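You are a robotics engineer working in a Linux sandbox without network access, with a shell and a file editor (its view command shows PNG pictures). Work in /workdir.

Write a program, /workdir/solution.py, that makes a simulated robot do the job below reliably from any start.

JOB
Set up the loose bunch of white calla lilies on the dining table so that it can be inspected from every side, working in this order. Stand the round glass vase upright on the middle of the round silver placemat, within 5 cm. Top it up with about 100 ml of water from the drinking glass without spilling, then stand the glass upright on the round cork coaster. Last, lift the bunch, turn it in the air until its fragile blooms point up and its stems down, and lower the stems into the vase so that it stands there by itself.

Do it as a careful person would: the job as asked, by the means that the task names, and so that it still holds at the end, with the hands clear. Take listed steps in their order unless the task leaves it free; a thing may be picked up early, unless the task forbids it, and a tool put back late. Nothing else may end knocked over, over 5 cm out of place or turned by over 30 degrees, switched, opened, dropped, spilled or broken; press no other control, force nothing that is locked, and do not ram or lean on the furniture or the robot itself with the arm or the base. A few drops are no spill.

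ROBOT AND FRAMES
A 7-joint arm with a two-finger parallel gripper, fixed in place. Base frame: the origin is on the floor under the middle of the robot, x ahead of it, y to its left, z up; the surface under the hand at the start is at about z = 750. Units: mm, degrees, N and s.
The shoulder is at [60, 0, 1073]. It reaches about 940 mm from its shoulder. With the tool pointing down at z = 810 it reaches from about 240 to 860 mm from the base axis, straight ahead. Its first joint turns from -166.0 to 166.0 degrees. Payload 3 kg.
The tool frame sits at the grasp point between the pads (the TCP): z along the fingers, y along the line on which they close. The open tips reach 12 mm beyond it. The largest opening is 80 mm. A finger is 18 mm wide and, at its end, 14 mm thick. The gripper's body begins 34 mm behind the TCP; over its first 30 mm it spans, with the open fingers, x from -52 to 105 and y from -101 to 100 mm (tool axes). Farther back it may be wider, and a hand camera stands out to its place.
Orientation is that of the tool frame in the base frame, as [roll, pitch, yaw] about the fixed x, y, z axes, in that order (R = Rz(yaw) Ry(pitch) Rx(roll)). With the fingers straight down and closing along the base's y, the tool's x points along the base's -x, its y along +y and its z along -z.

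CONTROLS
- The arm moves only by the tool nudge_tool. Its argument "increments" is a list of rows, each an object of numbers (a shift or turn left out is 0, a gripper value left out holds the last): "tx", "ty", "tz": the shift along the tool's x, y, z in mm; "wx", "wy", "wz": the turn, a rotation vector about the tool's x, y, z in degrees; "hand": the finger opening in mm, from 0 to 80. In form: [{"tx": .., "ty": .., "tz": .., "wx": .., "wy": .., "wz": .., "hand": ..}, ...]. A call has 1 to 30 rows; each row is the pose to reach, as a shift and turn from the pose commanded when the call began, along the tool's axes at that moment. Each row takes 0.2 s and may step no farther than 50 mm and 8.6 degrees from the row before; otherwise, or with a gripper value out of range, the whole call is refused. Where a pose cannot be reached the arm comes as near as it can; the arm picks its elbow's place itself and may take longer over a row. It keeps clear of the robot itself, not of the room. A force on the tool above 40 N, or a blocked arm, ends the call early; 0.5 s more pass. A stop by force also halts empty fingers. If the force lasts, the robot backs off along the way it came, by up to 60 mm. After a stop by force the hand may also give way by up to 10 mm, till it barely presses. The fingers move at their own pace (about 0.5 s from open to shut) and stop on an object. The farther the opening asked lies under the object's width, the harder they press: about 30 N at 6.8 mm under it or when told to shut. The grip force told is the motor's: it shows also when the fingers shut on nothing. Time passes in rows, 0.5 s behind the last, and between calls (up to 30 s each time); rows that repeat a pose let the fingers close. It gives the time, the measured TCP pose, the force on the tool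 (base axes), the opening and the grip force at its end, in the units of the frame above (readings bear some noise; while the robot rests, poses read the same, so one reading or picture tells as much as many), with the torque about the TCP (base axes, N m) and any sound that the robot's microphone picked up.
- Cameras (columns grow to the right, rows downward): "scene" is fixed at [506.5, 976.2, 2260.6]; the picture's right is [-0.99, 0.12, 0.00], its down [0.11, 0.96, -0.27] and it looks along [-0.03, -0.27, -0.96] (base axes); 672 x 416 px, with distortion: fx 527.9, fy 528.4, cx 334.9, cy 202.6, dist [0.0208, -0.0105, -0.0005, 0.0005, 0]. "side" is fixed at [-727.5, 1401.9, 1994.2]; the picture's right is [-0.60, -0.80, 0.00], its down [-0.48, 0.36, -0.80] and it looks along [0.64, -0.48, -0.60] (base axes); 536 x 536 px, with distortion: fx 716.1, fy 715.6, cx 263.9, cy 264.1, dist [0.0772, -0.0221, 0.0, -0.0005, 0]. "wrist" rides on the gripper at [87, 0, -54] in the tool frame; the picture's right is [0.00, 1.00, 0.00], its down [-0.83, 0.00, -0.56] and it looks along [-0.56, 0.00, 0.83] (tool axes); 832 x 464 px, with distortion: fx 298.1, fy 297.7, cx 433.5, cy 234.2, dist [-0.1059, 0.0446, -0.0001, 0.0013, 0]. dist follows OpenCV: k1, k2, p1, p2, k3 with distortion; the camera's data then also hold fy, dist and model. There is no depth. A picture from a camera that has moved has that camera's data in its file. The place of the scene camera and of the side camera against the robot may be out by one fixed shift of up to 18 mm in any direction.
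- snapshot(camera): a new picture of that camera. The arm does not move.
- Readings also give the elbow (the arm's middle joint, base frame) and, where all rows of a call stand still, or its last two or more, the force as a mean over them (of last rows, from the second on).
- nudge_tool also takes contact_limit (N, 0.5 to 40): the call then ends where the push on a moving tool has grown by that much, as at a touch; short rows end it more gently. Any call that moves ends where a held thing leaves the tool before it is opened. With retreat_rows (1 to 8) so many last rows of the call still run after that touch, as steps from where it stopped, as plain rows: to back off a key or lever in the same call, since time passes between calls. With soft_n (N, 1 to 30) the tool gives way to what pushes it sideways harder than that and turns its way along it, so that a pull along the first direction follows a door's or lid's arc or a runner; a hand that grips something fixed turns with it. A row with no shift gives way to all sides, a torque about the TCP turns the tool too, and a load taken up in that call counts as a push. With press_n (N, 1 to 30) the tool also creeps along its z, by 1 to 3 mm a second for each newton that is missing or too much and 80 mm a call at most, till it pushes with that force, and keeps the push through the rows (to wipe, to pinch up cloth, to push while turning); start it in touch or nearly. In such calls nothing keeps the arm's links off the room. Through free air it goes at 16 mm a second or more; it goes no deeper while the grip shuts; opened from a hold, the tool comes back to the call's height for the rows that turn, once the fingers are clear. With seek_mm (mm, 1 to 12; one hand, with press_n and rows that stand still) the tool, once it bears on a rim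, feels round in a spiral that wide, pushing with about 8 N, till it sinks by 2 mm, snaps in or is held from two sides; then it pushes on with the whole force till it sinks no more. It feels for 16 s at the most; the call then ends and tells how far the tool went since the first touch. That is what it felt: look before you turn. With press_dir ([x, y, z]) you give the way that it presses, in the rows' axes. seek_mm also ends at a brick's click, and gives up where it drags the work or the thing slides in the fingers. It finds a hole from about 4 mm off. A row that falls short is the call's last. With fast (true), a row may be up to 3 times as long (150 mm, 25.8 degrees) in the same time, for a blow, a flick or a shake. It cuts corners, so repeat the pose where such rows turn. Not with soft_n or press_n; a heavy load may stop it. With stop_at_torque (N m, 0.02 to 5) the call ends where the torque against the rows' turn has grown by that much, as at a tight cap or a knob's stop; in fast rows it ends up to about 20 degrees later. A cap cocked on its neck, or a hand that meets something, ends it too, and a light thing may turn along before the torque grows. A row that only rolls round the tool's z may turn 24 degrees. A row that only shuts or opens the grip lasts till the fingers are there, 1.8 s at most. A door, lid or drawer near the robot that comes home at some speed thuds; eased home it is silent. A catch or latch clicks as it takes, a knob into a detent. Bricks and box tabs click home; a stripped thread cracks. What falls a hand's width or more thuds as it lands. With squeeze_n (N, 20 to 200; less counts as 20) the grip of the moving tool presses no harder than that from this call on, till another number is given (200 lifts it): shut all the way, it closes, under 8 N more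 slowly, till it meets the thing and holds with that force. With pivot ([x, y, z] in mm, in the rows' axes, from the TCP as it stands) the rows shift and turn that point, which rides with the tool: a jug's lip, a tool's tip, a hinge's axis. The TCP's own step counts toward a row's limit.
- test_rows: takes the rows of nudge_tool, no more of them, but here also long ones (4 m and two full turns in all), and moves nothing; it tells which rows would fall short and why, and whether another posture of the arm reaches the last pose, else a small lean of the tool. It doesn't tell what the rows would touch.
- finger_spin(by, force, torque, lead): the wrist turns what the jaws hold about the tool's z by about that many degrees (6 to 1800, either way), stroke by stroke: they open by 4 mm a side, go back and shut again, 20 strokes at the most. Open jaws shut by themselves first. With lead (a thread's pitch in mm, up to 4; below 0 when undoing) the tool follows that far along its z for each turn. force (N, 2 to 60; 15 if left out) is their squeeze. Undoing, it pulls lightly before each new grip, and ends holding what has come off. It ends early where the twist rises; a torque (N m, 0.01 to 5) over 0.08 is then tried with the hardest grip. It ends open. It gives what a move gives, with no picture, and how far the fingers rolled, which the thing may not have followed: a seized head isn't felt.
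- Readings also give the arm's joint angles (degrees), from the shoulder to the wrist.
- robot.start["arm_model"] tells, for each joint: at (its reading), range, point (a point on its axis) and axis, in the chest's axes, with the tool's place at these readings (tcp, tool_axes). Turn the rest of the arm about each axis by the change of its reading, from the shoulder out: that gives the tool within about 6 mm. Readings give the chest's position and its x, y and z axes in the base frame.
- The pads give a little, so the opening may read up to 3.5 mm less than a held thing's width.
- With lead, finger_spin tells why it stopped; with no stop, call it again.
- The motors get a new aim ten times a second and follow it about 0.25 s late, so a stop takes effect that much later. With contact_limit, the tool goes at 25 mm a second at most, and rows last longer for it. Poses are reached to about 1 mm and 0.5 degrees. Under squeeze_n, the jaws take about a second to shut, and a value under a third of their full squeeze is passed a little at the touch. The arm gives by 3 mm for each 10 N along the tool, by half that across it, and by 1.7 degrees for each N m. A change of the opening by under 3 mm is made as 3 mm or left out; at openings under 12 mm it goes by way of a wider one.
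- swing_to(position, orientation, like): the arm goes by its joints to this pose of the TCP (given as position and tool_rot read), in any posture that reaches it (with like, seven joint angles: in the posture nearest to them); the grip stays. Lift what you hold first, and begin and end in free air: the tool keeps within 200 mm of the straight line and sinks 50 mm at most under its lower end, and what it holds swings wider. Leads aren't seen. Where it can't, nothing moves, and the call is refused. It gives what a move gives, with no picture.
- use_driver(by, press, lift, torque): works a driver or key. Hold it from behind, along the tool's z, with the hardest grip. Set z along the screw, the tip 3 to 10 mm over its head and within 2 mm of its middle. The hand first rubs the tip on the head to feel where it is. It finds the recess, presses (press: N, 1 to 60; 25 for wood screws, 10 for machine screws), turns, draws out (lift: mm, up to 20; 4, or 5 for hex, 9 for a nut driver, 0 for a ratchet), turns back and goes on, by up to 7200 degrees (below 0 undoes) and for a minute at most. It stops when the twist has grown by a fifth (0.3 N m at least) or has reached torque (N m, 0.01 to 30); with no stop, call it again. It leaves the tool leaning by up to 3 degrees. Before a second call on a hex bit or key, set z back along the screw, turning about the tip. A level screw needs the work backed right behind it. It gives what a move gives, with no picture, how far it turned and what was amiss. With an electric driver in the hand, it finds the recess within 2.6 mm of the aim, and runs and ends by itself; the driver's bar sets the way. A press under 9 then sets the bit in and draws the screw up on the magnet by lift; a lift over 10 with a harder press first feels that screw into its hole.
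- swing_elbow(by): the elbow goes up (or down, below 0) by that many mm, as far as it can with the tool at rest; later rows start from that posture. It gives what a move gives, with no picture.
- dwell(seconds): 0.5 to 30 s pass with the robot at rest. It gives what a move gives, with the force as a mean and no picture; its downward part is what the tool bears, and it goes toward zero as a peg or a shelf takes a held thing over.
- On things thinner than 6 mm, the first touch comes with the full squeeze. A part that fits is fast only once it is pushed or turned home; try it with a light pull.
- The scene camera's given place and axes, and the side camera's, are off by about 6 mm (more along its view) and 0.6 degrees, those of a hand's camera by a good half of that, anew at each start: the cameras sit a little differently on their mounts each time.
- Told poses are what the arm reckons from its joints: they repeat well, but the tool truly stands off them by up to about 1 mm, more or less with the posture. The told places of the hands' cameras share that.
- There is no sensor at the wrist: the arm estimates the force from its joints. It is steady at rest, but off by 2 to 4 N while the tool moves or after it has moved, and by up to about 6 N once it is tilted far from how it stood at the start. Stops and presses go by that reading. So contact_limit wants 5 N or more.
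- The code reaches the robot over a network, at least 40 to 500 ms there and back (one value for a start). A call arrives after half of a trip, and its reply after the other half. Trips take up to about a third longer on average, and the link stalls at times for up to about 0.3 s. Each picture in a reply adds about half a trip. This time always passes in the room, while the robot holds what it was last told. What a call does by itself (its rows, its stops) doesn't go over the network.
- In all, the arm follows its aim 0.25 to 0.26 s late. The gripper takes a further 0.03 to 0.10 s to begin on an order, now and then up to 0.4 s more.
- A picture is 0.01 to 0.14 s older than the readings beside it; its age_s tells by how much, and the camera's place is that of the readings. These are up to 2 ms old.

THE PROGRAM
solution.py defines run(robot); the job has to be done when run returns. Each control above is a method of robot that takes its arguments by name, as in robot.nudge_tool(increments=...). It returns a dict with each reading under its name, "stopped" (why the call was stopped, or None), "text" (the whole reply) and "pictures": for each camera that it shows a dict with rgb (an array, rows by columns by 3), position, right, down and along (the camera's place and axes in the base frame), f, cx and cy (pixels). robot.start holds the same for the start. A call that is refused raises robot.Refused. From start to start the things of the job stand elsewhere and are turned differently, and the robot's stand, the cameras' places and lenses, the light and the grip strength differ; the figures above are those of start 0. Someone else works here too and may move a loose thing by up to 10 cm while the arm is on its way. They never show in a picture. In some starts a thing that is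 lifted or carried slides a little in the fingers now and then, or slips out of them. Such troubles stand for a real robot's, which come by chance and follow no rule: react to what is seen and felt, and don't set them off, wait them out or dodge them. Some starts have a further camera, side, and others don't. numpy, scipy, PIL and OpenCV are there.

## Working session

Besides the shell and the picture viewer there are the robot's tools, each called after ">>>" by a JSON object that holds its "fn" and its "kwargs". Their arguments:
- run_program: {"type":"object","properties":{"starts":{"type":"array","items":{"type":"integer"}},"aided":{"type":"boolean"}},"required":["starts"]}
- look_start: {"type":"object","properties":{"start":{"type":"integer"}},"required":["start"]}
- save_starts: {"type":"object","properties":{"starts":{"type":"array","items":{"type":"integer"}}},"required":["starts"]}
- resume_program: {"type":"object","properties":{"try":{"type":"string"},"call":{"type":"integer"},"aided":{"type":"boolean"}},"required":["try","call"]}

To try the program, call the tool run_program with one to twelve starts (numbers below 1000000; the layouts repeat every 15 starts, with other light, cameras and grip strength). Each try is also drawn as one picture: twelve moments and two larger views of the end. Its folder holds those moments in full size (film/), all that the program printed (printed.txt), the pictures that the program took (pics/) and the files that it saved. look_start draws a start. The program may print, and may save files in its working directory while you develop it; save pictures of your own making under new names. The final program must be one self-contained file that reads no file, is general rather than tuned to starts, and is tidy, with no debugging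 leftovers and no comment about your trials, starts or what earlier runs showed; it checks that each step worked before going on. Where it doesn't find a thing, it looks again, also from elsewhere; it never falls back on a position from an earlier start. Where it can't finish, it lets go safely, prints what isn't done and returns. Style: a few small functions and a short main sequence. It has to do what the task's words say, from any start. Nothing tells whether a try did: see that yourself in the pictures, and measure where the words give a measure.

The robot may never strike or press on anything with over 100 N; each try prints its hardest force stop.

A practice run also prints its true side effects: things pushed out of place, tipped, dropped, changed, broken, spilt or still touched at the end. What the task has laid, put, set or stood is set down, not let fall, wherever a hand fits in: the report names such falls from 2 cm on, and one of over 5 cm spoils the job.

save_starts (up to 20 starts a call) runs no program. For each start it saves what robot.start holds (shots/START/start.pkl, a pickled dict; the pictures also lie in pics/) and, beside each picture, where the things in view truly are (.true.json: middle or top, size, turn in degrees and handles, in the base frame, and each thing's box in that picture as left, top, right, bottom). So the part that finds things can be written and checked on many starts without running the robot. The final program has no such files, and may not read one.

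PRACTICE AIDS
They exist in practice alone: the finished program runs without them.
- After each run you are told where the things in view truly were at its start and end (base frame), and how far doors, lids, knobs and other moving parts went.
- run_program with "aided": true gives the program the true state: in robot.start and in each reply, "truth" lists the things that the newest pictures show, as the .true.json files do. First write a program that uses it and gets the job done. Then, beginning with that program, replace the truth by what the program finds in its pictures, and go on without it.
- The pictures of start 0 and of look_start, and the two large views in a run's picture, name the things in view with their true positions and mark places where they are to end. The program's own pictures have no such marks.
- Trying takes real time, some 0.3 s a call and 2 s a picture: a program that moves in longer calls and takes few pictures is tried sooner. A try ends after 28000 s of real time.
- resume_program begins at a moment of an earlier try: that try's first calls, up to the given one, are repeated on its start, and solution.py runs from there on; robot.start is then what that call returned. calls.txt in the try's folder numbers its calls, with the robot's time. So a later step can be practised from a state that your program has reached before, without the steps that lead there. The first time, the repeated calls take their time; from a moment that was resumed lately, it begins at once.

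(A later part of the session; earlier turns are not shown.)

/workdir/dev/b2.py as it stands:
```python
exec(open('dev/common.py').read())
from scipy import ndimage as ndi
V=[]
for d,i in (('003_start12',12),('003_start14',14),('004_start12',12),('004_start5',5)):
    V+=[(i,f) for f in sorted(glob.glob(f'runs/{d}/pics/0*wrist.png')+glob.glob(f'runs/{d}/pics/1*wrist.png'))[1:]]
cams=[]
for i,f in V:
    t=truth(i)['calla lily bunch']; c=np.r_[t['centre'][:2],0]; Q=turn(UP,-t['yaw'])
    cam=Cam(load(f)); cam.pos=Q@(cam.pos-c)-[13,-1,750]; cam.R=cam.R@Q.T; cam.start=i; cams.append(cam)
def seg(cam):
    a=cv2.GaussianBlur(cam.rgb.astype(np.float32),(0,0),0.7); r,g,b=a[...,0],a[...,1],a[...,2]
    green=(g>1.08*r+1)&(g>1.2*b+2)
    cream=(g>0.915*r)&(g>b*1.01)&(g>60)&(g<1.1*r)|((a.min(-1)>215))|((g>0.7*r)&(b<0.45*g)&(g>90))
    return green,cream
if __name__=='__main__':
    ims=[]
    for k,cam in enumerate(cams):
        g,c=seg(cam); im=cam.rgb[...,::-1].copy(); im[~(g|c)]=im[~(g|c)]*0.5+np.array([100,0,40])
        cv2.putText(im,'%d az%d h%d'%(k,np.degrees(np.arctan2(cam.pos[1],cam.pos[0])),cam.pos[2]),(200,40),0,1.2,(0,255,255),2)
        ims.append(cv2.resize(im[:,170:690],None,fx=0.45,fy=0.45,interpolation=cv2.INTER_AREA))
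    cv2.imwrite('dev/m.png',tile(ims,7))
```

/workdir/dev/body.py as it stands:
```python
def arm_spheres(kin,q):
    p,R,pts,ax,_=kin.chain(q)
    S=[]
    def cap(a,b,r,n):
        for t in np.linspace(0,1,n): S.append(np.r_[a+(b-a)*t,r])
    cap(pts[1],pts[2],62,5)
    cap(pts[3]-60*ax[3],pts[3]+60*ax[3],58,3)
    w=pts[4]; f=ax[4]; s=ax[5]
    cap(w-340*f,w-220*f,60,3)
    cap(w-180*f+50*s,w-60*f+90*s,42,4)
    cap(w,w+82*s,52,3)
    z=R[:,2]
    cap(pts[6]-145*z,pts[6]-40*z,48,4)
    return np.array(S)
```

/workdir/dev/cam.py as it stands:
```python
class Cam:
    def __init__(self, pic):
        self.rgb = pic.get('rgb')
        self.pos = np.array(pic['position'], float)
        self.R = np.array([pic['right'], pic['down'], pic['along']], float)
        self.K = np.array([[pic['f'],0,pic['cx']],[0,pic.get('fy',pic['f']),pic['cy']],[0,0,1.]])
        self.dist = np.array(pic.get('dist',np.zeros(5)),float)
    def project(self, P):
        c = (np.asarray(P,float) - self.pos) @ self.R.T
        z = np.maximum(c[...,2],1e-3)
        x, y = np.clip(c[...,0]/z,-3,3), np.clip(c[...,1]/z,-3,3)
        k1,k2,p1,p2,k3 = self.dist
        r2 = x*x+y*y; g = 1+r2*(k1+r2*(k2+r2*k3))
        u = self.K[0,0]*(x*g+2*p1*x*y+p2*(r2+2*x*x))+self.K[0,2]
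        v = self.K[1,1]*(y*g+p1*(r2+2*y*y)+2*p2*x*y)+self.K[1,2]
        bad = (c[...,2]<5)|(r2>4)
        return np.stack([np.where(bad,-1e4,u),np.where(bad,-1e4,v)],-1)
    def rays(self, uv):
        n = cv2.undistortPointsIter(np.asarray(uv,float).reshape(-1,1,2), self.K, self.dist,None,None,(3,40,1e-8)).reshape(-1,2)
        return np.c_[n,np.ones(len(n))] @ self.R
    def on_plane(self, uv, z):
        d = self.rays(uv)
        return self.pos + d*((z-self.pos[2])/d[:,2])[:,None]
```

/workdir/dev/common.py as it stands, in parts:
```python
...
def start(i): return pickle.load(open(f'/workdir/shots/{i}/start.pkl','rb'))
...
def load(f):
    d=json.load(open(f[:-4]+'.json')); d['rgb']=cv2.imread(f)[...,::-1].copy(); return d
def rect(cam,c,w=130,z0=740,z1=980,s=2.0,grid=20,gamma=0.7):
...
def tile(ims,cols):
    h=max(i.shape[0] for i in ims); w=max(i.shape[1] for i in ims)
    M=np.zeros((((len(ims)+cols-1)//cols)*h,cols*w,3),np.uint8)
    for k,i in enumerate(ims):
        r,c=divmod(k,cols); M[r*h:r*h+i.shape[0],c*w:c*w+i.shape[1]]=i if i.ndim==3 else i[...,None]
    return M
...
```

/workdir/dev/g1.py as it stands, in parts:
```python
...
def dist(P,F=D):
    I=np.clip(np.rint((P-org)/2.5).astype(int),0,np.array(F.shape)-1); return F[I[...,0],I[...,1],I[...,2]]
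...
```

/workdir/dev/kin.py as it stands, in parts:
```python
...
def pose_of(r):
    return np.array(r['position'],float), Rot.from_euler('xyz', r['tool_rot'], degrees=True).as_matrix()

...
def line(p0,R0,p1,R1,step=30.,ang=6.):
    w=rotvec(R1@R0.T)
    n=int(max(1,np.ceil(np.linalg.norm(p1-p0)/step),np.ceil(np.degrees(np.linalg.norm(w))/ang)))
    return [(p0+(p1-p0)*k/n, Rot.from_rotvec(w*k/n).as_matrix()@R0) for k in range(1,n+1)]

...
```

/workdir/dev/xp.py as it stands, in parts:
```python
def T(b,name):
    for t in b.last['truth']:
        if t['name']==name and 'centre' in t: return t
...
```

>>> {"fn": "run_program", "kwargs": {"starts": [7], "aided": true}}

```text
start 7: the program ran to its end; ended at 118 s after 40 calls; force stops 0; side effects: none; picture: runs/011_start7/film.png
truly, at the start (base frame, mm): glass vase middle [210.0, 500.0, 805.0], turned -90.0 degrees; round placemat middle [516.0, 484.0, 751.0], turned -90.0 degrees; drinking glass middle [58.0, 333.0, 805.0], turned -18.0 degrees; cork coaster middle [30.0, 477.0, 753.0], turned -11.0 degrees; calla lily bunch middle [299.0, 842.0, 903.0], turned -90.0 degrees; glass vase top [210.0, 500.0, 757.0], turned -90.0 degrees; pen middle [-120.0, 535.0, 755.0], turned 12.0 degrees
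truly, at the end (base frame, mm): glass vase middle [306.0, 514.0, 806.0], turned -90.0 degrees; round placemat middle [516.0, 484.0, 751.0], turned -90.0 degrees; drinking glass middle [58.0, 333.0, 805.0], turned -18.0 degrees; cork coaster middle [30.0, 477.0, 753.0], turned -11.0 degrees; calla lily bunch middle [299.0, 842.0, 903.0], turned -90.0 degrees; glass vase top [308.0, 513.0, 758.0], turned -90.0 degrees; escape key middle [707.0, 614.0, 766.0], slid to -0.0 (shut 0.0, open 2.0); grave key middle [721.0, 605.0, 766.0], slid to -0.0 (shut 0.0, open 2.0); dim key middle [716.0, 631.0, 765.0], slid to -0.0 (shut 0.0, open 2.0); 1 key middle [731.0, 622.0, 765.0], slid to -0.0 (shut 0.0, open 2.0); tab key middle [740.0, 600.0, 766.0], slid to -0.0 (shut 0.0, open 2.0); bright key middle [726.0, 649.0, 765.0], slid to -0.0 (shut 0.0, open 2.0)
truly, parts that move: dial turns from 0 (shut) to 355 (open) degrees: 0 at the start, 0 to 0 on the way, 0 at the end; escape key slides from 0 (shut) to 2 (open) mm: -0 at the start, -0 to -0 on the way, -0 at the end; grave key slides from 0 (shut) to 2 (open) mm: -0 at the start, -0 to -0 on the way, -0 at the end; dim key slides from 0 (shut) to 2 (open) mm: -0 at the start, -0 to -0 on the way, -0 at the end; 1 key slides from 0 (shut) to 2 (open) mm: -0 at the start, -0 to -0 on the way, -0 at the end; tab key slides from 0 (shut) to 2 (open) mm: -0 at the start, -0 to -0 on the way, -0 at the end; bright key slides from 0 (shut) to 2 (open) mm: -0 at the start, -0 to -0 on the way, -0 at the end; 2 key slides from 0 (shut) to 2 (open) mm: -0 at the start, -0 to -0 on the way, -0 at the end
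 869.0] gap 71.4 0.1 F [-1.3, 0.9, -7.2]  | [211.0, 499.0, 818.0] yaw -90.0 tilt 1 z [762.0, 874.0]
carry [270.0, 500.0, 871.0] gap 71.4 0.1 F [-3.5, 0.4, -5.7]  | [270.0, 500.0, 820.0] yaw -90.0 tilt 0 z [764.0, 875.0]
dwell [270.0, 500.0, 871.0] gap 71.4 0.2 F [-3.4, 0.4, -5.7]  | [270.0, 500.0, 820.0] yaw -90.0 tilt 1 z [764.0, 875.0]
down [270.0, 500.0, 857.0] gap 71.4 0.0 F [-0.4, -0.3, -5.1]  | [270.0, 500.0, 805.0] yaw -90.0 tilt 0 z [750.0, 860.0]
rel [270.0, 500.0, 858.0] gap 45.1 0.1 F [-1.0, 0.8, -2.8]  | [270.0, 500.0, 805.0] yaw -90.0 tilt 0 z [750.0, 859.0]
grip 12 [270.0, 500.0, 851.0] gap 61.9 0.1 F [-2.1, 0.4, 2.1]  | [270.0, 500.0, 805.0] yaw -90.0 tilt 0 z [750.0, 859.0]
lift [270.0, 500.0, 863.0] gap 70.7 0.0 F [-2.3, 0.1, -8.2]  | [270.0, 500.0, 813.0] yaw -90.0 tilt 0 z [758.0, 869.0]
carry [331.0, 500.0, 866.0] gap 71.0 0.1 F [-2.6, 0.8, -6.6]  | [331.0, 500.0, 816.0] yaw -91.0 tilt 0 z [761.0, 871.0]
dwell [331.0, 500.0, 866.0] gap 71.0 0.0 F [-2.5, 0.7, -6.7]  | [331.0, 501.0, 816.0] yaw -91.0 tilt 0 z [761.0, 871.0]
down [330.0, 501.0, 856.0] gap 71.0 0.0 F [-1.4, -3.8, 5.4]  | [330.0, 501.0, 806.0] yaw -91.0 tilt 0 z [752.0, 861.0]
rel [329.0, 500.0, 852.0] gap 44.4 0.1 F [0.1, 0.0, -1.4]  | [330.0, 502.0, 806.0] yaw -91.0 tilt 0 z [752.0, 861.0]
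pinch 0 [377.0, 478.0, 860.0] gap 7.3 33.4 F [-1.5, -1.0, -1.2]  | [323.0, 506.0, 816.0] yaw -91.0 tilt 13 z [740.0, 891.0]
lift [376.0, 477.0, 879.0] gap 7.3 32.9 F [-0.6, -0.2, -4.9]  | [321.0, 505.0, 836.0] yaw -91.0 tilt 13 z [759.0, 912.0]
dwell [376.0, 477.0, 879.0] gap 7.3 32.4 F [-0.6, -0.3, -4.9]  | [321.0, 505.0, 836.0] yaw -91.0 tilt 13 z [759.0, 912.0]
down [377.0, 477.0, 858.0] gap 7.3 33.6 F [0.7, 0.4, -6.0]  | [322.0, 505.0, 815.0] yaw -91.0 tilt 13 z [739.0, 891.0]
rel [376.0, 477.0, 859.0] gap 40.2 0.4 F [-2.0, 0.5, 0.5]  | [317.0, 510.0, 806.0] yaw -92.0 tilt 0 z [751.0, 861.0]
pinch -3 [365.0, 484.0, 861.0] gap 7.0 33.2 F [-1.8, -0.8, -2.0]  | [311.0, 511.0, 813.0] yaw -91.0 tilt 10 z [741.0, 884.0]
lift [365.0, 484.0, 883.0] gap 7.3 33.4 F [-1.2, -1.0, -5.3]  | [313.0, 510.0, 833.0] yaw -91.0 tilt 8 z [765.0, 901.0]
dwell [365.0, 484.0, 883.0] gap 7.3 33.4 F [-1.2, -0.9, -5.2]  | [313.0, 510.0, 833.0] yaw -91.0 tilt 8 z [765.0, 901.0]
down [366.0, 485.0, 862.0] gap 7.3 33.2 F [-0.8, -0.8, -2.4]  | [314.0, 510.0, 811.0] yaw -90.0 tilt 7 z [744.0, 878.0]
rel [366.0, 485.0, 862.0] gap 40.2 0.1 F [0.6, 0.1, -0.4]  | [306.0, 514.0, 806.0] yaw -90.0 tilt 2 z [749.0, 863.0]
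```

```bash
cd /workdir; head -c 1500 runs/011_start7/printed.txt; echo; cat dev/b4.py; cat > dev/b5.py <<'E'
__name__='x'
exec(open('dev/b2.py').read())
for k,c in enumerate(cams): print(k,c.start,'az %.0f r %.0f h %.0f'%(np.degrees(np.arctan2(c.pos[1],c.pos[0])),np.hypot(*c.pos[:2]),c.pos[2]),end=' ; ')
E
python3 dev/b5.py; time python3 dev/g1.py
```

```text
[('glass vase', {'name': 'glass vase', 'centre': [210.0, 500.0, 805.0], 'size': [151.0, 151.0, 109.0], 'yaw': -90.0, 'tilt': 0, 'foot_top_z': [750.0, 859.0]}), ('drinking glass', {'name': 'drinking glass', 'centre': [58.0, 333.0, 805.0], 'size': [72.0, 70.0, 110.0], 'yaw': -18.0, 'tilt': 0, 'foot_top_z': [750.0, 860.0]})]
grip 6 [210.0, 500.0, 856.0] gap 71.4 0.1 F [-1.8, -0.2, -1.0]  | [210.0, 500.0, 805.0] yaw -90.0 tilt 0 z [750.0, 859.0]
lift [210.0, 499.0, 869.0] gap 71.4 0.1 F [-1.3, 0.9, -7.2]  | [211.0, 499.0, 818.0] yaw -90.0 tilt 1 z [762.0, 874.0]
carry [270.0, 500.0, 871.0] gap 71.4 0.1 F [-3.5, 0.4, -5.7]  | [270.0, 500.0, 820.0] yaw -90.0 tilt 0 z [764.0, 875.0]
dwell [270.0, 500.0, 871.0] gap 71.4 0.2 F [-3.4, 0.4, -5.7]  | [270.0, 500.0, 820.0] yaw -90.0 tilt 1 z [764.0, 875.0]
down [270.0, 500.0, 857.0] gap 71.4 0.0 F [-0.4, -0.3, -5.1]  | [270.0, 500.0, 805.0] yaw -90.0 tilt 0 z [750.0, 860.0]
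rel [270.0, 500.0, 858.0] gap 45.1 0.1 F [-1.0, 0.8, -2.8]  | [270.0, 500.0, 805.0] yaw -90.0 tilt 0 z [750.0, 859.0]
grip 12 [270.0, 500.0, 851.0] gap 61.9 0.1 F [-2.1, 0.4, 2.1]  | [270.0, 500.0, 805.0] yaw -90.0 tilt 0 z [750.0, 859.0]
lift [270.0, 500.0, 863.0] gap 70.7 0.0 F [-2.3, 0.1, -8.2]  | [270.0, 500.0, 813.0] yaw -90.0 tilt 0 z [758.0, 869.0]
carry [331.0, 500.0, 866.0] gap 71.0 0.1 F [-2.6, 0.8, -6.6]  | [331.0, 500.0, 816.0] yaw -91.0 tilt 0 z [761.0, 871.0]
dwell [331.0, 500.0, 866.0] gap 71.0 0.0 F [-2.5, 0.7, -6.7]  | [331.0, 501.0, 816.0] yaw -91.0 t
exec(open('dev/common.py').read())
d=np.load('dev/bunch.npz'); occ,gr,gx,gy,gz=[d[k] for k in ('occ','gr','gx','gy','gz')]
def sl(z,w,s):
    k=int(z/2.5); im=np.zeros(occ.shape[:2]+(3,),np.uint8)+40
    im[occ[:,:,k]]=(230,230,230); im[occ[:,:,k]&(gr[:,:,k]>0.5)]=(0,200,0)
    im=im.transpose(1,0,2); n=int(2*w*s)
    M=np.array([[2.5*s,0,(gx[0]+w)*s],[0,-2.5*s,(w-gy[0])*s]])
    im=cv2.warpAffine(im,M,(n,n),flags=cv2.INTER_LINEAR)
    for r in range(50,w+1,50): cv2.circle(im,(n//2,n//2),int(r*s),(200,120,0),1)
    cv2.line(im,(0,n//2),(n,n//2),(200,120,0));cv2.line(im,(n//2,0),(n//2,n),(200,120,0))
    cv2.putText(im,str(z),(4,20),0,0.7,(0,255,255),2); return im
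cv2.imwrite('dev/m.png',tile([sl(z,100,1.6) for z in (10,50,65,80,90,100,110,120,130,140)]+[sl(z,230,160/230) for z in (150,160,170,180,195,210,225,240,260,280)],5))
0 12 az -102 r 402 h 109 ; 1 12 az -82 r 397 h 110 ; 2 12 az -82 r 397 h 300 ; 3 12 az -62 r 393 h 110 ; 4 12 az -41 r 391 h 300 ; 5 14 az -72 r 394 h 300 ; 6 14 az -31 r 389 h 300 ; 7 14 az 11 r 387 h 110 ; 8 14 az 11 r 387 h 299 ; 9 14 az 31 r 388 h 110 ; 10 12 az -132 r 238 h 499 ; 11 12 az -117 r 335 h 64 ; 12 12 az -117 r 355 h 210 ; 13 12 az -102 r 330 h 64 ; 14 12 az -103 r 232 h 499 ; 15 12 az -87 r 328 h 65 ; 16 12 az -87 r 347 h 210 ; 17 12 az -72 r 325 h 65 ; 18 12 az -72 r 224 h 500 ; 19 12 az -56 r 322 h 66 ; 20 12 az -56 r 342 h 210 ; 21 12 az -41 r 318 h 64 ; 22 12 az -41 r 219 h 499 ; 23 12 az -25 r 337 h 209 ; 24 12 az -10 r 216 h 500 ; 25 12 az 22 r 217 h 499 ; 26 12 az 53 r 222 h 500 ; 27 12 az 84 r 227 h 500 ; 28 12 az 113 r 335 h 65 ; 29 12 az 114 r 235 h 499 ; 30 12 az 127 r 336 h 64 ; 31 12 az 127 r 358 h 210 ; 32 12 az 143 r 241 h 499 ; 33 12 az 157 r 362 h 210 ; 34 12 az 171 r 243 h 499 ; 35 12 az -161 r 242 h 500 ; 36 5 az -2 r 217 h 499 ; 37 5 az 29 r 218 h 499 ; 38 5 az 44 r 321 h 65 ; 39 5 az 44 r 340 h 211 ; 40 5 az 61 r 224 h 499 ; 41 5 az -96 r 229 h 498 ; 42 5 az -80 r 324 h 65 ; 43 5 az -80 r 345 h 210 ; 44 5 az -65 r 322 h 64 ; 45 5 az -65 r 221 h 499 ; 46 5 az -49 r 320 h 65 ; 47 5 az -49 r 340 h 210 ; 48 5 az -34 r 218 h 499 ; A 0
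B 0
C 68
   (2, 210, 250, 6) [11.  7. 13.] [ 50.  49. 128.] from az 79 dip -21 x [0.45 0.25 0.86]
   (2, 190, 250, 6) [13.  6. 13.] [ 52.  49. 127.] from az 59 dip -26 x [0.34 0.3  0.89]
   (2, 200, 250, 6) [14.  6. 13.] [ 51.  49. 128.] from az 69 dip -24 x [0.39 0.27 0.88]
   (2, 200, 250, 0) [12.  6.  8.] [ 49.  44. 130.] from az 69 dip -24 x [0.39 0.27 0.88]
   (3, 160, 250, 6) [19.  6. 30.] [ 59.  57. 138.] from az 43 dip -23 x [0.09 0.45 0.89]
   (3, 170, 250, 0) [15.  6. 22.] [ 55.  53. 140.] from az 53 dip -25 x [0.14 0.41 0.9 ]
   (2, 180, 250, 6) [11.  5. 14.] [ 53.  48. 127.] from az 49 dip -27 x [0.3  0.34 0.89]
   (3, 150, 250, 6) [13.  5. 30.] [ 60.  56. 138.] from az 34 dip -20 x [0.05 0.49 0.87]
   (3, 160, 260, 6) [ 9.  5. 17.] [ 59.  56. 137.] from az 40 dip -32 x [0.21 0.55 0.81]
   (3, 330, 110, 6) [ 8.  5. 23.] [ 60.  56. 138.] from az 34 dip -20 x [-0.05 -0.49 -0.87]
D 68
   (4, 160, 260, 6) [16.  8. 11.] [-21.  64. 137.] from az 93 dip -27 x [-0.27  0.43  0.86]
   (5, 170, 250, 6) [12.  7. 28.] [-27.  73. 148.] from az 106 dip -25 x [-0.25  0.36  0.9 ]
   (5, 170, 260, 0) [19.  7. 11.] [-25.  68. 150.] from az 105 dip -34 x [-0.29  0.5   0.82]
   (5, 180, 260, 0) [16.  7. 11.] [-25.  68. 150.] from az 117 dip -35 x [-0.26  0.52  0.82]
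   (5, 350, 110, 6) [12.  7.  9.] [-27.  73. 148.] from az 106 dip -25 x [ 0.25 -0.36 -0.9 ]
   (5, 0, 110, 6) [12.  6.  7.] [-27.  73. 147.] from az 117 dip -25 x [ 0.19 -0.38 -0.9 ]
   (5, 160, 250, 6) [14.  6. 29.] [-26.  74. 148.] from az 96 dip -23 x [-0.3   0.34  0.89]
   (5, 160, 260, 0) [15.  6. 12.] [-25.  68. 150.] from az 93 dip -32 x [-0.31  0.5   0.81]
   (5, 160, 260, 6) [19.  6. 16.] [-25.  73. 147.] from az 93 dip -32 x [-0.31  0.5   0.81]
   (5, 170, 260, 6) [15.  6. 15.] [-26.  73. 147.] from az 105 dip -34 x [-0.29  0.5   0.82]
E 2
   (3, 320, 110, 6) [4. 4. 6.] [-58.  33. 128.] from az 123 dip -19 x [ 0.58  0.05 -0.81]
   (3, 140, 260, 6) [8. 4. 1.] [-57.  33. 127.] from az 117 dip -27 x [-0.66  0.09  0.75]
real	0m8.861s
user	0m7.776s
sys	0m1.176s
```

```bash
cd /workdir; cat > dev/w1.py <<'E'
exec(open('dev/common.py').read())
ims=[]
for i in range(15):
    s=start(i); pic=s['pictures']['wrist']; p,R=pose_of(s); c=Cam(pic)
    print(i,(R.T@(c.pos-p)).round(1),(c.R@R).round(3)[2],c.K[[0,1,0,1],[0,1,2,2]],c.dist[:2],pic['rgb'].shape)
    im=pic['rgb'][...,::-1].copy(); im=(255*(im/255.)**0.6).astype(np.uint8)
    a=np.hstack([im[290:400,240:350],im[290:400,515:625]]); a=cv2.resize(a,None,fx=2,fy=2,interpolation=cv2.INTER_CUBIC)
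    for sy,x0,o in ((-1,240,0),(1,515,110)):
        P=np.array([[9,sy*40,12],[-9,sy*40,12],[9,sy*40,-7],[-9,sy*40,-7],[9,sy*54,12]])@R.T+p
        for u,v in c.project(P): cv2.circle(a,(int((u-x0+o)*2+1),int((v-290)*2+1)),2,(0,0,255),-1)
    ims.append(a)
cv2.imwrite('dev/m.png',tile(ims,3))
E
python3 dev/w1.py
```

```text
0 [ 85.7   0.7 -52.8] [-0.562 -0.     0.827] [298.1 297.7 433.5 234.2] [-0.1059  0.0446] (464, 832, 3)
1 [ 86.3  -1.  -53.4] [-0.561  0.     0.828] [298.1 297.7 433.5 234.2] [-0.1059  0.0446] (464, 832, 3)
2 [ 86.4   1.  -53. ] [-0.563  0.002  0.827] [298.1 297.7 433.5 234.2] [-0.1059  0.0446] (464, 832, 3)
3 [ 85.9  -0.  -52.9] [-0.563 -0.     0.826] [298.1 297.7 433.5 234.2] [-0.1059  0.0446] (464, 832, 3)
4 [ 86.9   0.8 -52.9] [-0.562 -0.     0.827] [298.1 297.7 433.5 234.2] [-0.1059  0.0446] (464, 832, 3)
5 [ 85.9  -0.6 -52.9] [-0.563 -0.     0.826] [298.1 297.7 433.5 234.2] [-0.1059  0.0446] (464, 832, 3)
6 [ 85.8   0.8 -52.8] [-0.563  0.001  0.826] [298.1 297.7 433.5 234.2] [-0.1059  0.0446] (464, 832, 3)
7 [ 87.1   1.  -53.3] [-0.563  0.001  0.827] [298.1 297.7 433.5 234.2] [-0.1059  0.0446] (464, 832, 3)
8 [ 86.4  -0.3 -53.3] [-0.563 -0.001  0.826] [298.1 297.7 433.5 234.2] [-0.1059  0.0446] (464, 832, 3)
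9 [ 85.8   0.2 -52.9] [-0.563 -0.002  0.826] [298.1 297.7 433.5 234.2] [-0.1059  0.0446] (464, 832, 3)
10 [ 87.    1.1 -53.4] [-0.563  0.     0.827] [298.1 297.7 433.5 234.2] [-0.1059  0.0446] (464, 832, 3)
11 [ 87.4   0.5 -53.2] [-0.562 -0.001  0.827] [298.1 297.7 433.5 234.2] [-0.1059  0.0446] (464, 832, 3)
12 [ 86.8  -0.7 -53. ] [-0.564  0.001  0.826] [298.1 297.7 433.5 234.2] [-0.1059  0.0446] (464, 832, 3)
13 [ 87.1   0.3 -53.1] [-0.563  0.002  0.827] [298.1 297.7 433.5 234.2] [-0.1059  0.0446] (464, 832, 3)
14 [ 86.2  -0.4 -53.4] [-0.565  0.     0.825] [298.1 297.7 433.5 234.2] [-0.1059  0.0446] (464, 832, 3)
```

View /workdir/dev/m.png

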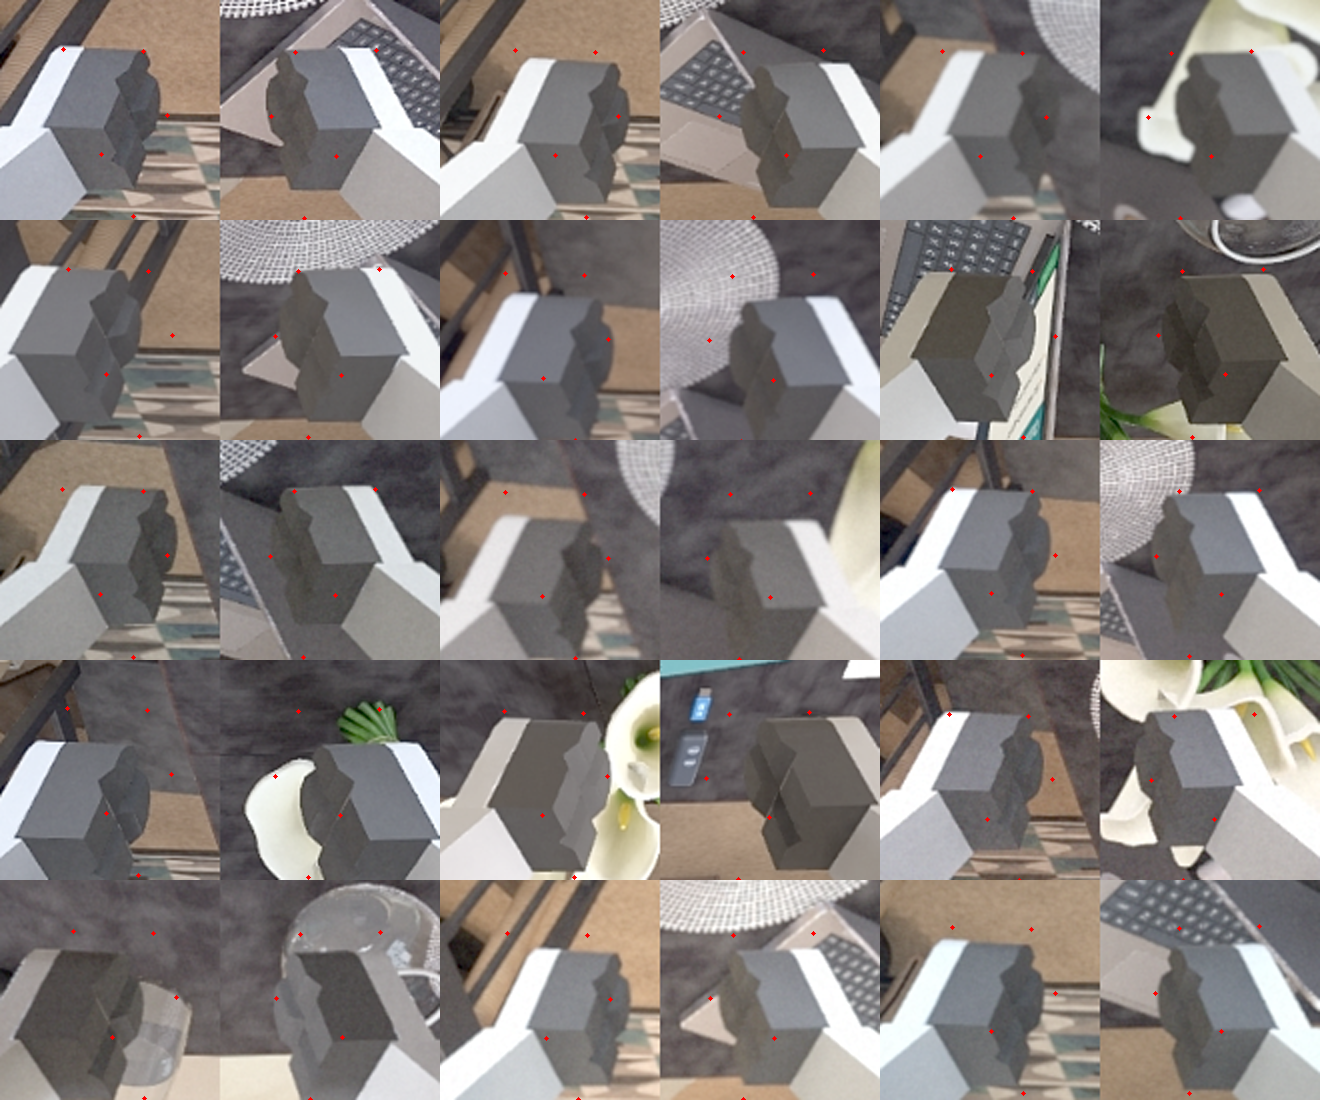

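```bash
cd /workdir; cat > dev/w2.py <<'E'
exec(open('dev/common.py').read())
ims=[]
for i in (1,9):
    s=start(i); pic=s['pictures']['wrist']; c=Cam(pic)
    im=cv2.undistort(pic['rgb'][...,::-1].copy(),c.K,c.dist); im=(255*(im/255.)**0.7).astype(np.uint8)
    x0,x1,y0,y1=150,340,300,464; k=4
    for fl in (0,1):
        a=im[y0:y1,x0:x1] if not fl else im[y0:y1,868-x1:868-x0][:,::-1]
        a=cv2.resize(a,None,fx=k,fy=k,interpolation=cv2.INTER_CUBIC)
        for x in range(x0,x1,20): cv2.line(a,((x-x0)*k+2,0),((x-x0)*k+2,8),(0,255,255)); cv2.putText(a,str(x),((x-x0)*k,20),0,0.4,(0,255,255))
        for y in range(y0,y1,20): cv2.line(a,(0,(y-y0)*k+2),(8,(y-y0)*k+2),(0,255,255)); cv2.putText(a,str(y),(10,(y-y0)*k+5),0,0.4,(0,255,255))
        ims.append(a)
cv2.imwrite('dev/m.png',tile(ims,2))
E
python3 dev/w2.py
```

```text
(no output)
```

View /workdir/dev/m.png

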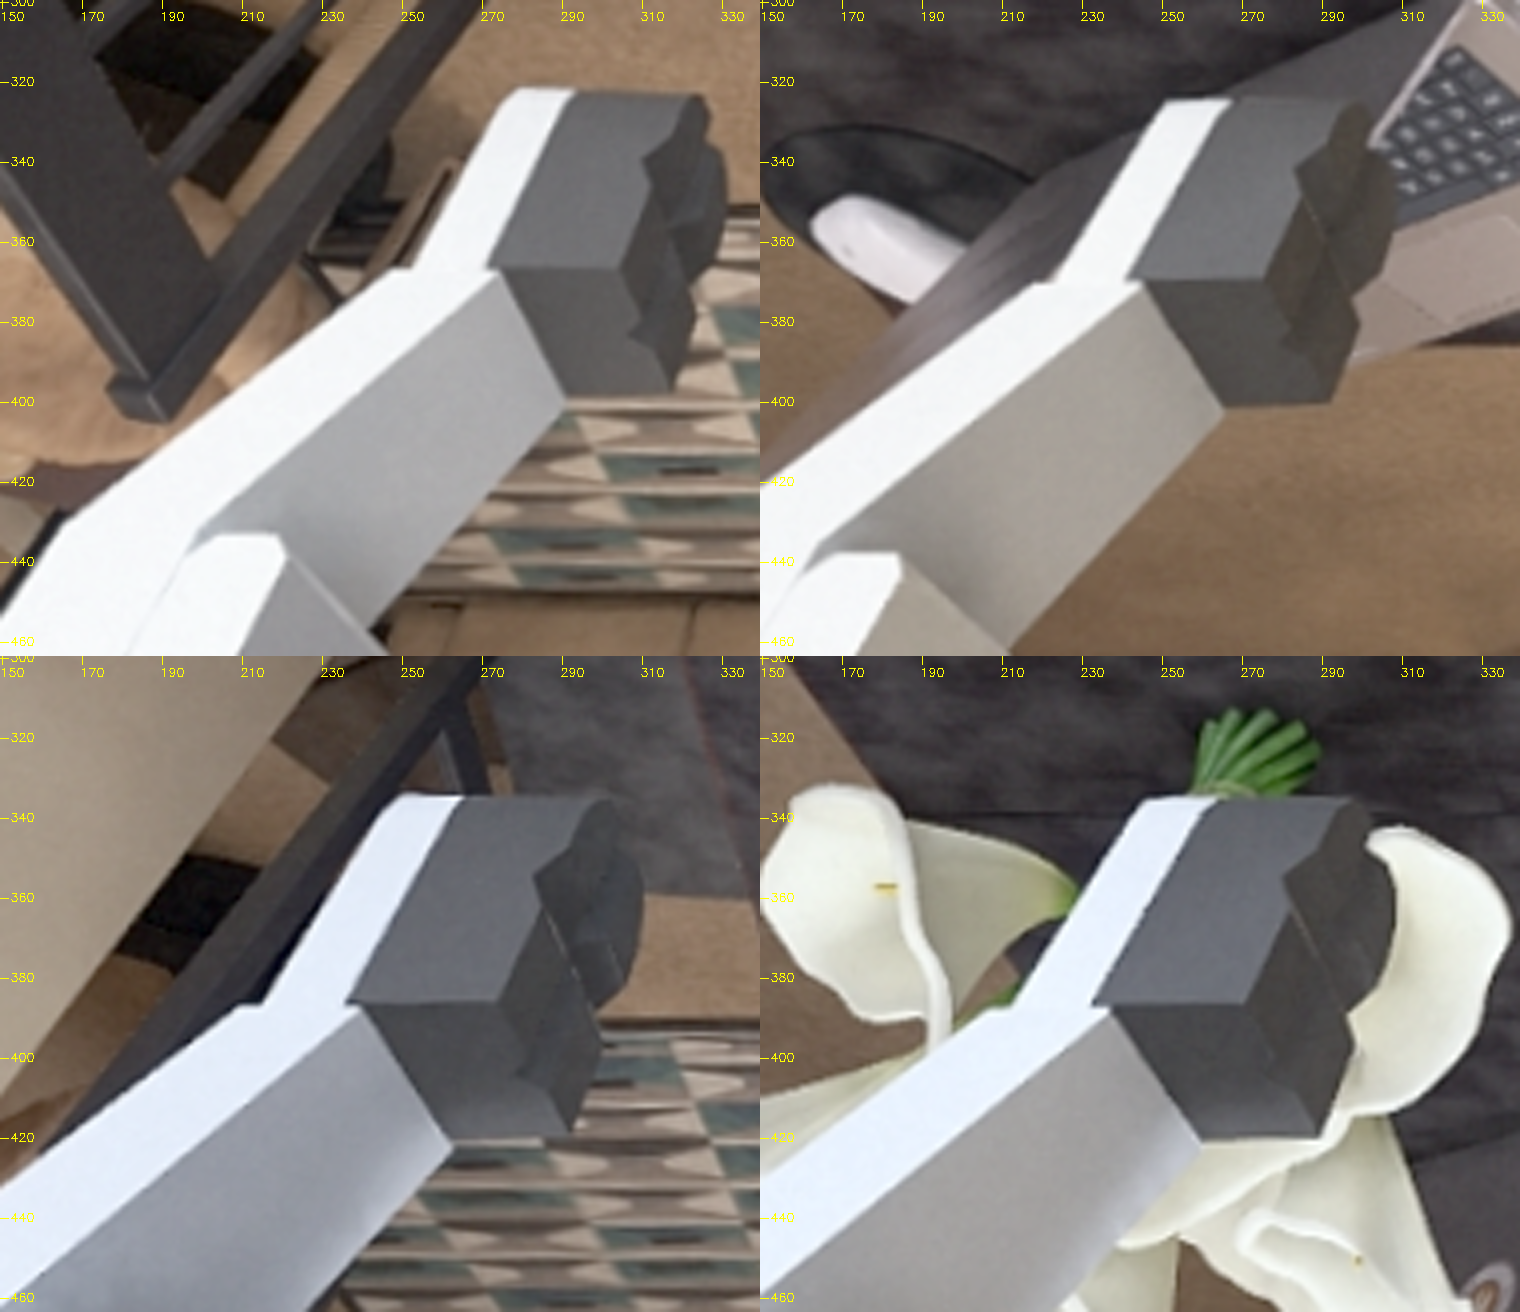

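```bash
cd /workdir; cat > dev/cal.py <<'E'
def sample(img, uv):
    uv = np.asarray(uv, np.float32); flat = uv.reshape(-1, 2)
    n = len(flat); pad = -n % 1024
    m = np.vstack([flat, np.zeros((pad, 2), np.float32)]).reshape(-1, 1024, 2)
    out = cv2.remap(img, m, None, cv2.INTER_LINEAR, borderValue=0)
    return out.reshape((-1,) + img.shape[2:])[:n].reshape(uv.shape[:-1] + img.shape[2:])

def grid(centre, reach, step):
    axes = [c + np.arange(-round(r / s), round(r / s) + 1) * s for c, r, s in np.broadcast(centre, reach, step)]
    return np.stack(np.meshgrid(*axes, indexing='ij'), -1).reshape(-1, len(axes))

def best_fit(score, centre, reach, step, rounds=3):
    step = np.asarray(step, float)
    for _ in range(rounds):
        X = grid(centre, reach, step); s = score(X)
        centre, reach, step = X[s.argmax()], step, step / 3
    return centre, s.max()

EYE = np.array([86.4, 0., -53.1]); EYE_AXES = np.array([[0, 1, 0], [-0.8265, 0, -0.563], [-0.563, 0, 0.8265]])
PAD = [8.8, 47.6, -6.5]
def mount_error(pic, verbose=False):
    x, y, z = PAD
    t = np.linspace(0.08, 0.92, 14)[:, None]
    edge = np.vstack([[x, y, z] + t * [0, 0, 17], [x, y - 0.8, z] + t * [-17, 0, 0]])
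    edge = np.vstack([edge, edge * [1, -1, 1]]); out = np.sign(edge[:, 1:2]) * [0, 1, 0]
    cam = Cam(dict(pic, position=EYE, right=EYE_AXES[0], down=EYE_AXES[1], along=EYE_AXES[2]))
    gray = np.sqrt(cv2.GaussianBlur(pic['rgb'].astype(np.float32).mean(2), (0, 0), 1.0))
    def score(X):
        P = edge - (X @ EYE_AXES)[:, None]
        return np.minimum(sample(gray, cam.project(P + 0.7 * out)) - sample(gray, cam.project(P - 0.7 * out)), 6).mean(1)
    return best_fit(score, [0, 0, 0], [12, 12, 20], [1, 1, 2])
E
cat >> dev/common.py <<'E'
exec(open('/workdir/dev/cal.py').read())
E
cat > dev/w3.py <<'E'
exec(open('dev/common.py').read())
import time
ims=[];X=[]
for i in range(15):
    s=start(i); pic=s['pictures']['wrist']; t0=time.time(); e,sc=mount_error(pic); print(i,e.round(1),round(sc,2),round(time.time()-t0,2)); X.append(e)
    c=Cam(dict(pic, position=EYE+e@EYE_AXES, right=EYE_AXES[0], down=EYE_AXES[1], along=EYE_AXES[2]))
    im=pic['rgb'][...,::-1].copy(); im=(255*(im/255.)**0.6).astype(np.uint8)
    a=np.hstack([im[300:420,230:340],im[300:420,525:635]]); a=cv2.resize(a,None,fx=2,fy=2,interpolation=cv2.INTER_CUBIC)
    x,y,z=PAD
    for sy,x0,o in ((-1,230,0),(1,525,110)):
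        P=np.array([[x,sy*y,z],[x,sy*y,11.5],[-x,sy*(y-.8),z],[x,sy*40,z],[-x,sy*40,z],[x,sy*40,11.5]])
        for u,v in c.project(P): cv2.circle(a,(int((u-x0+o)*2+1),int((v-300)*2+1)),2,(0,0,255),-1)
    ims.append(a)
print(np.mean(X,0),np.std(X,0))
cv2.imwrite('dev/m.png',tile(ims,3))
E
python3 dev/w3.py
```

```text
0 [1.8 3.9 0.7] 4.78 0.18
1 [-4.   2.   2.2] 4.64 0.1
2 [-2.6  3.9  2.7] 4.26 0.1
3 [2.1 6.  8.2] 4.86 0.1
4 [-1.4 -0.2  3.1] 4.75 0.09
5 [0.8 4.4 5.8] 4.55 0.09
6 [-0.2  3.3 -2.4] 4.4 0.09
7 [ 1.  -1.1  1.3] 4.17 0.09
8 [ 0.3  3.1 -0.4] 5.0 0.09
9 [-5.1 -2.3  3.8] 3.13 0.09
10 [-2.6  4.   7.1] 5.05 0.08
11 [ 2.6  2.4 -2.7] 4.7 0.08
12 [2.4 2.  6.9] 4.53 0.09
13 [-2.2 -1.  -3.6] 4.67 0.09
14 [0.3 2.  2.7] 4.78 0.09
[-0.45185185  2.16296296  2.35555556] [2.32590234 2.28499009 3.53121297]
```

View /workdir/dev/m.png

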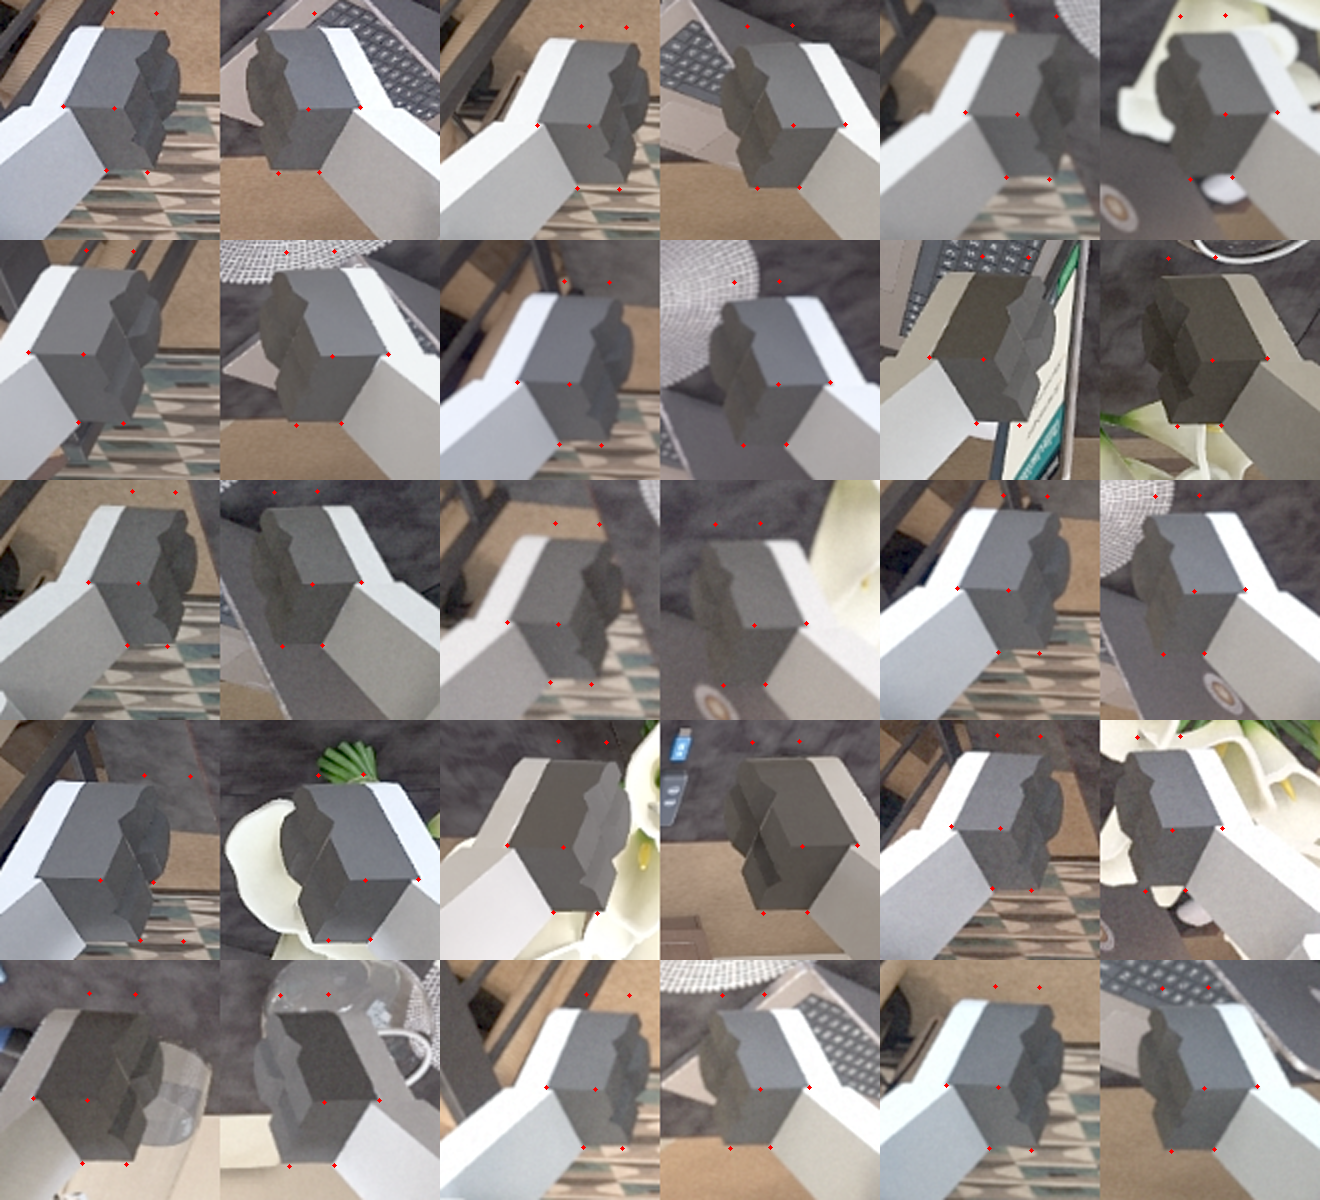

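```bash
cd /workdir; python3 - <<'E'
s=open('dev/cal.py').read()
i=s.index('PAD = ')
s=s[:i]+'''PAD = [8.8, 49.0, -5.6]
def mount_error(pic, gap=80.):
    x, y, z = PAD; y += gap / 2 - 40
    t = np.linspace(0.08, 0.92, 12)[:, None]
    edge = np.vstack([[x, y, z] + t * [0, 0, 15], [x, y - 0.8, z] + t * [-17, 0, 0]])
    edge = np.vstack([edge, edge * [1, -1, 1]]); out = np.sign(edge[:, 1:2]) * [0, 1, 0]
    cam = Cam(dict(pic, position=EYE, right=EYE_AXES[0], down=EYE_AXES[1], along=EYE_AXES[2]))
    gray = np.sqrt(cv2.GaussianBlur(pic['rgb'].astype(np.float32).mean(2), (0, 0), 1.0))
    def score(X, w):
        P = edge - (X @ EYE_AXES)[:, None]
        return np.minimum(sample(gray, cam.project(P + w * out)) - sample(gray, cam.project(P - w * out)), 6).mean(1)
    rough, _ = best_fit(lambda X: score(X, 1.5), [0, 0, 0], [12, 14, 22], [1, 1, 2], 1)
    return best_fit(lambda X: score(X, 0.6), rough, [1.5, 2.4, 4], [0.3, 0.3, 0.5], 2)
'''
open('dev/cal.py','w').write(s)
E
python3 dev/w3.py
cat > dev/b6.py <<'E'
exec(open('dev/common.py').read())
for d,i in (('003_start12',12),('003_start14',14),('004_start12',12),('004_start5',5)):
    print(d,[mount_error(load(f))[0].round(1).tolist() for f in sorted(glob.glob(f'runs/{d}/pics/*wrist.png'))[:5]])
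E
python3 dev/b6.py
```

```text
0 [ 1.8  2.6 -0.8] 4.91 0.23
1 [-4.1  0.6  0.7] 4.55 0.15
2 [-2.6  2.4  1. ] 4.12 0.14
3 [2.2 4.6 6.7] 4.84 0.15
4 [-1.5 -1.7  1.5] 4.57 0.15
5 [0.7 3.  4.2] 4.59 0.14
6 [-0.2  2.  -4.2] 4.38 0.15
7 [ 1.1 -2.8 -0.3] 3.97 0.12
8 [ 0.4  1.6 -2.2] 4.8 0.14
9 [-0.3 -0.1  9.7] 5.09 0.14
10 [-2.7  2.6  5.7] 5.09 0.14
11 [ 2.6  1.  -4.5] 4.48 0.14
12 [2.6 0.5 5.3] 4.48 0.14
13 [-2.3 -2.6 -5.5] 4.51 0.14
14 [0.4 0.5 1. ] 4.66 0.21
[-0.12666667  0.94666667  1.21111111] [2.03157301 2.03170427 4.25722335]
003_start12 [[2.6, 0.5, 5.3], [2.6, 0.5, 5.3], [2.6, 0.5, 5.3], [2.6, 0.5, 5.3], [2.6, 0.4, 5.3]]
003_start14 [[0.4, 0.5, 1.0], [0.4, 0.5, 1.2], [0.3, 0.4, 1.0], [0.4, 0.5, 1.0], [0.3, 0.5, 1.0]]
004_start12 [[2.6, 0.5, 5.3], [2.6, 0.5, 5.3], [7.5, -3.2, -2.3], [2.5, 0.5, 5.3], [7.5, -3.0, -2.2]]
004_start5 [[0.7, 3.0, 4.2], [0.7, 3.0, 4.2], [0.7, 2.9, 4.3], [3.1, 4.4, 8.0], [0.7, 2.9, 4.2]]
```

```bash
cd /workdir; cat > dev/b7.py <<'E'
__name__='x'
exec(open('dev/b2.py').read())
CAL={12:[2.6,0.5,5.3],14:[0.4,0.5,1.0],5:[0.7,3.0,4.2]}
for c in cams: c.pos=c.pos+np.array(CAL[c.start])@c.R
ims=[]
for k in (7,9,38,39,21,46,48,19,44,17,28,30):
    c=cams[k]; ims.append(rect(c,np.zeros(3),w=120,z0=-10,z1=200,s=1.6,grid=0,gamma=0.6))
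    cv2.putText(ims[-1],'%d az%d h%d'%(k,np.degrees(np.arctan2(c.pos[1],c.pos[0])),c.pos[2]),(5,320),0,0.6,(0,255,255),2)
cv2.imwrite('dev/m.png',tile(ims,4))
E
python3 dev/b7.py
```

```text
(no output)
```

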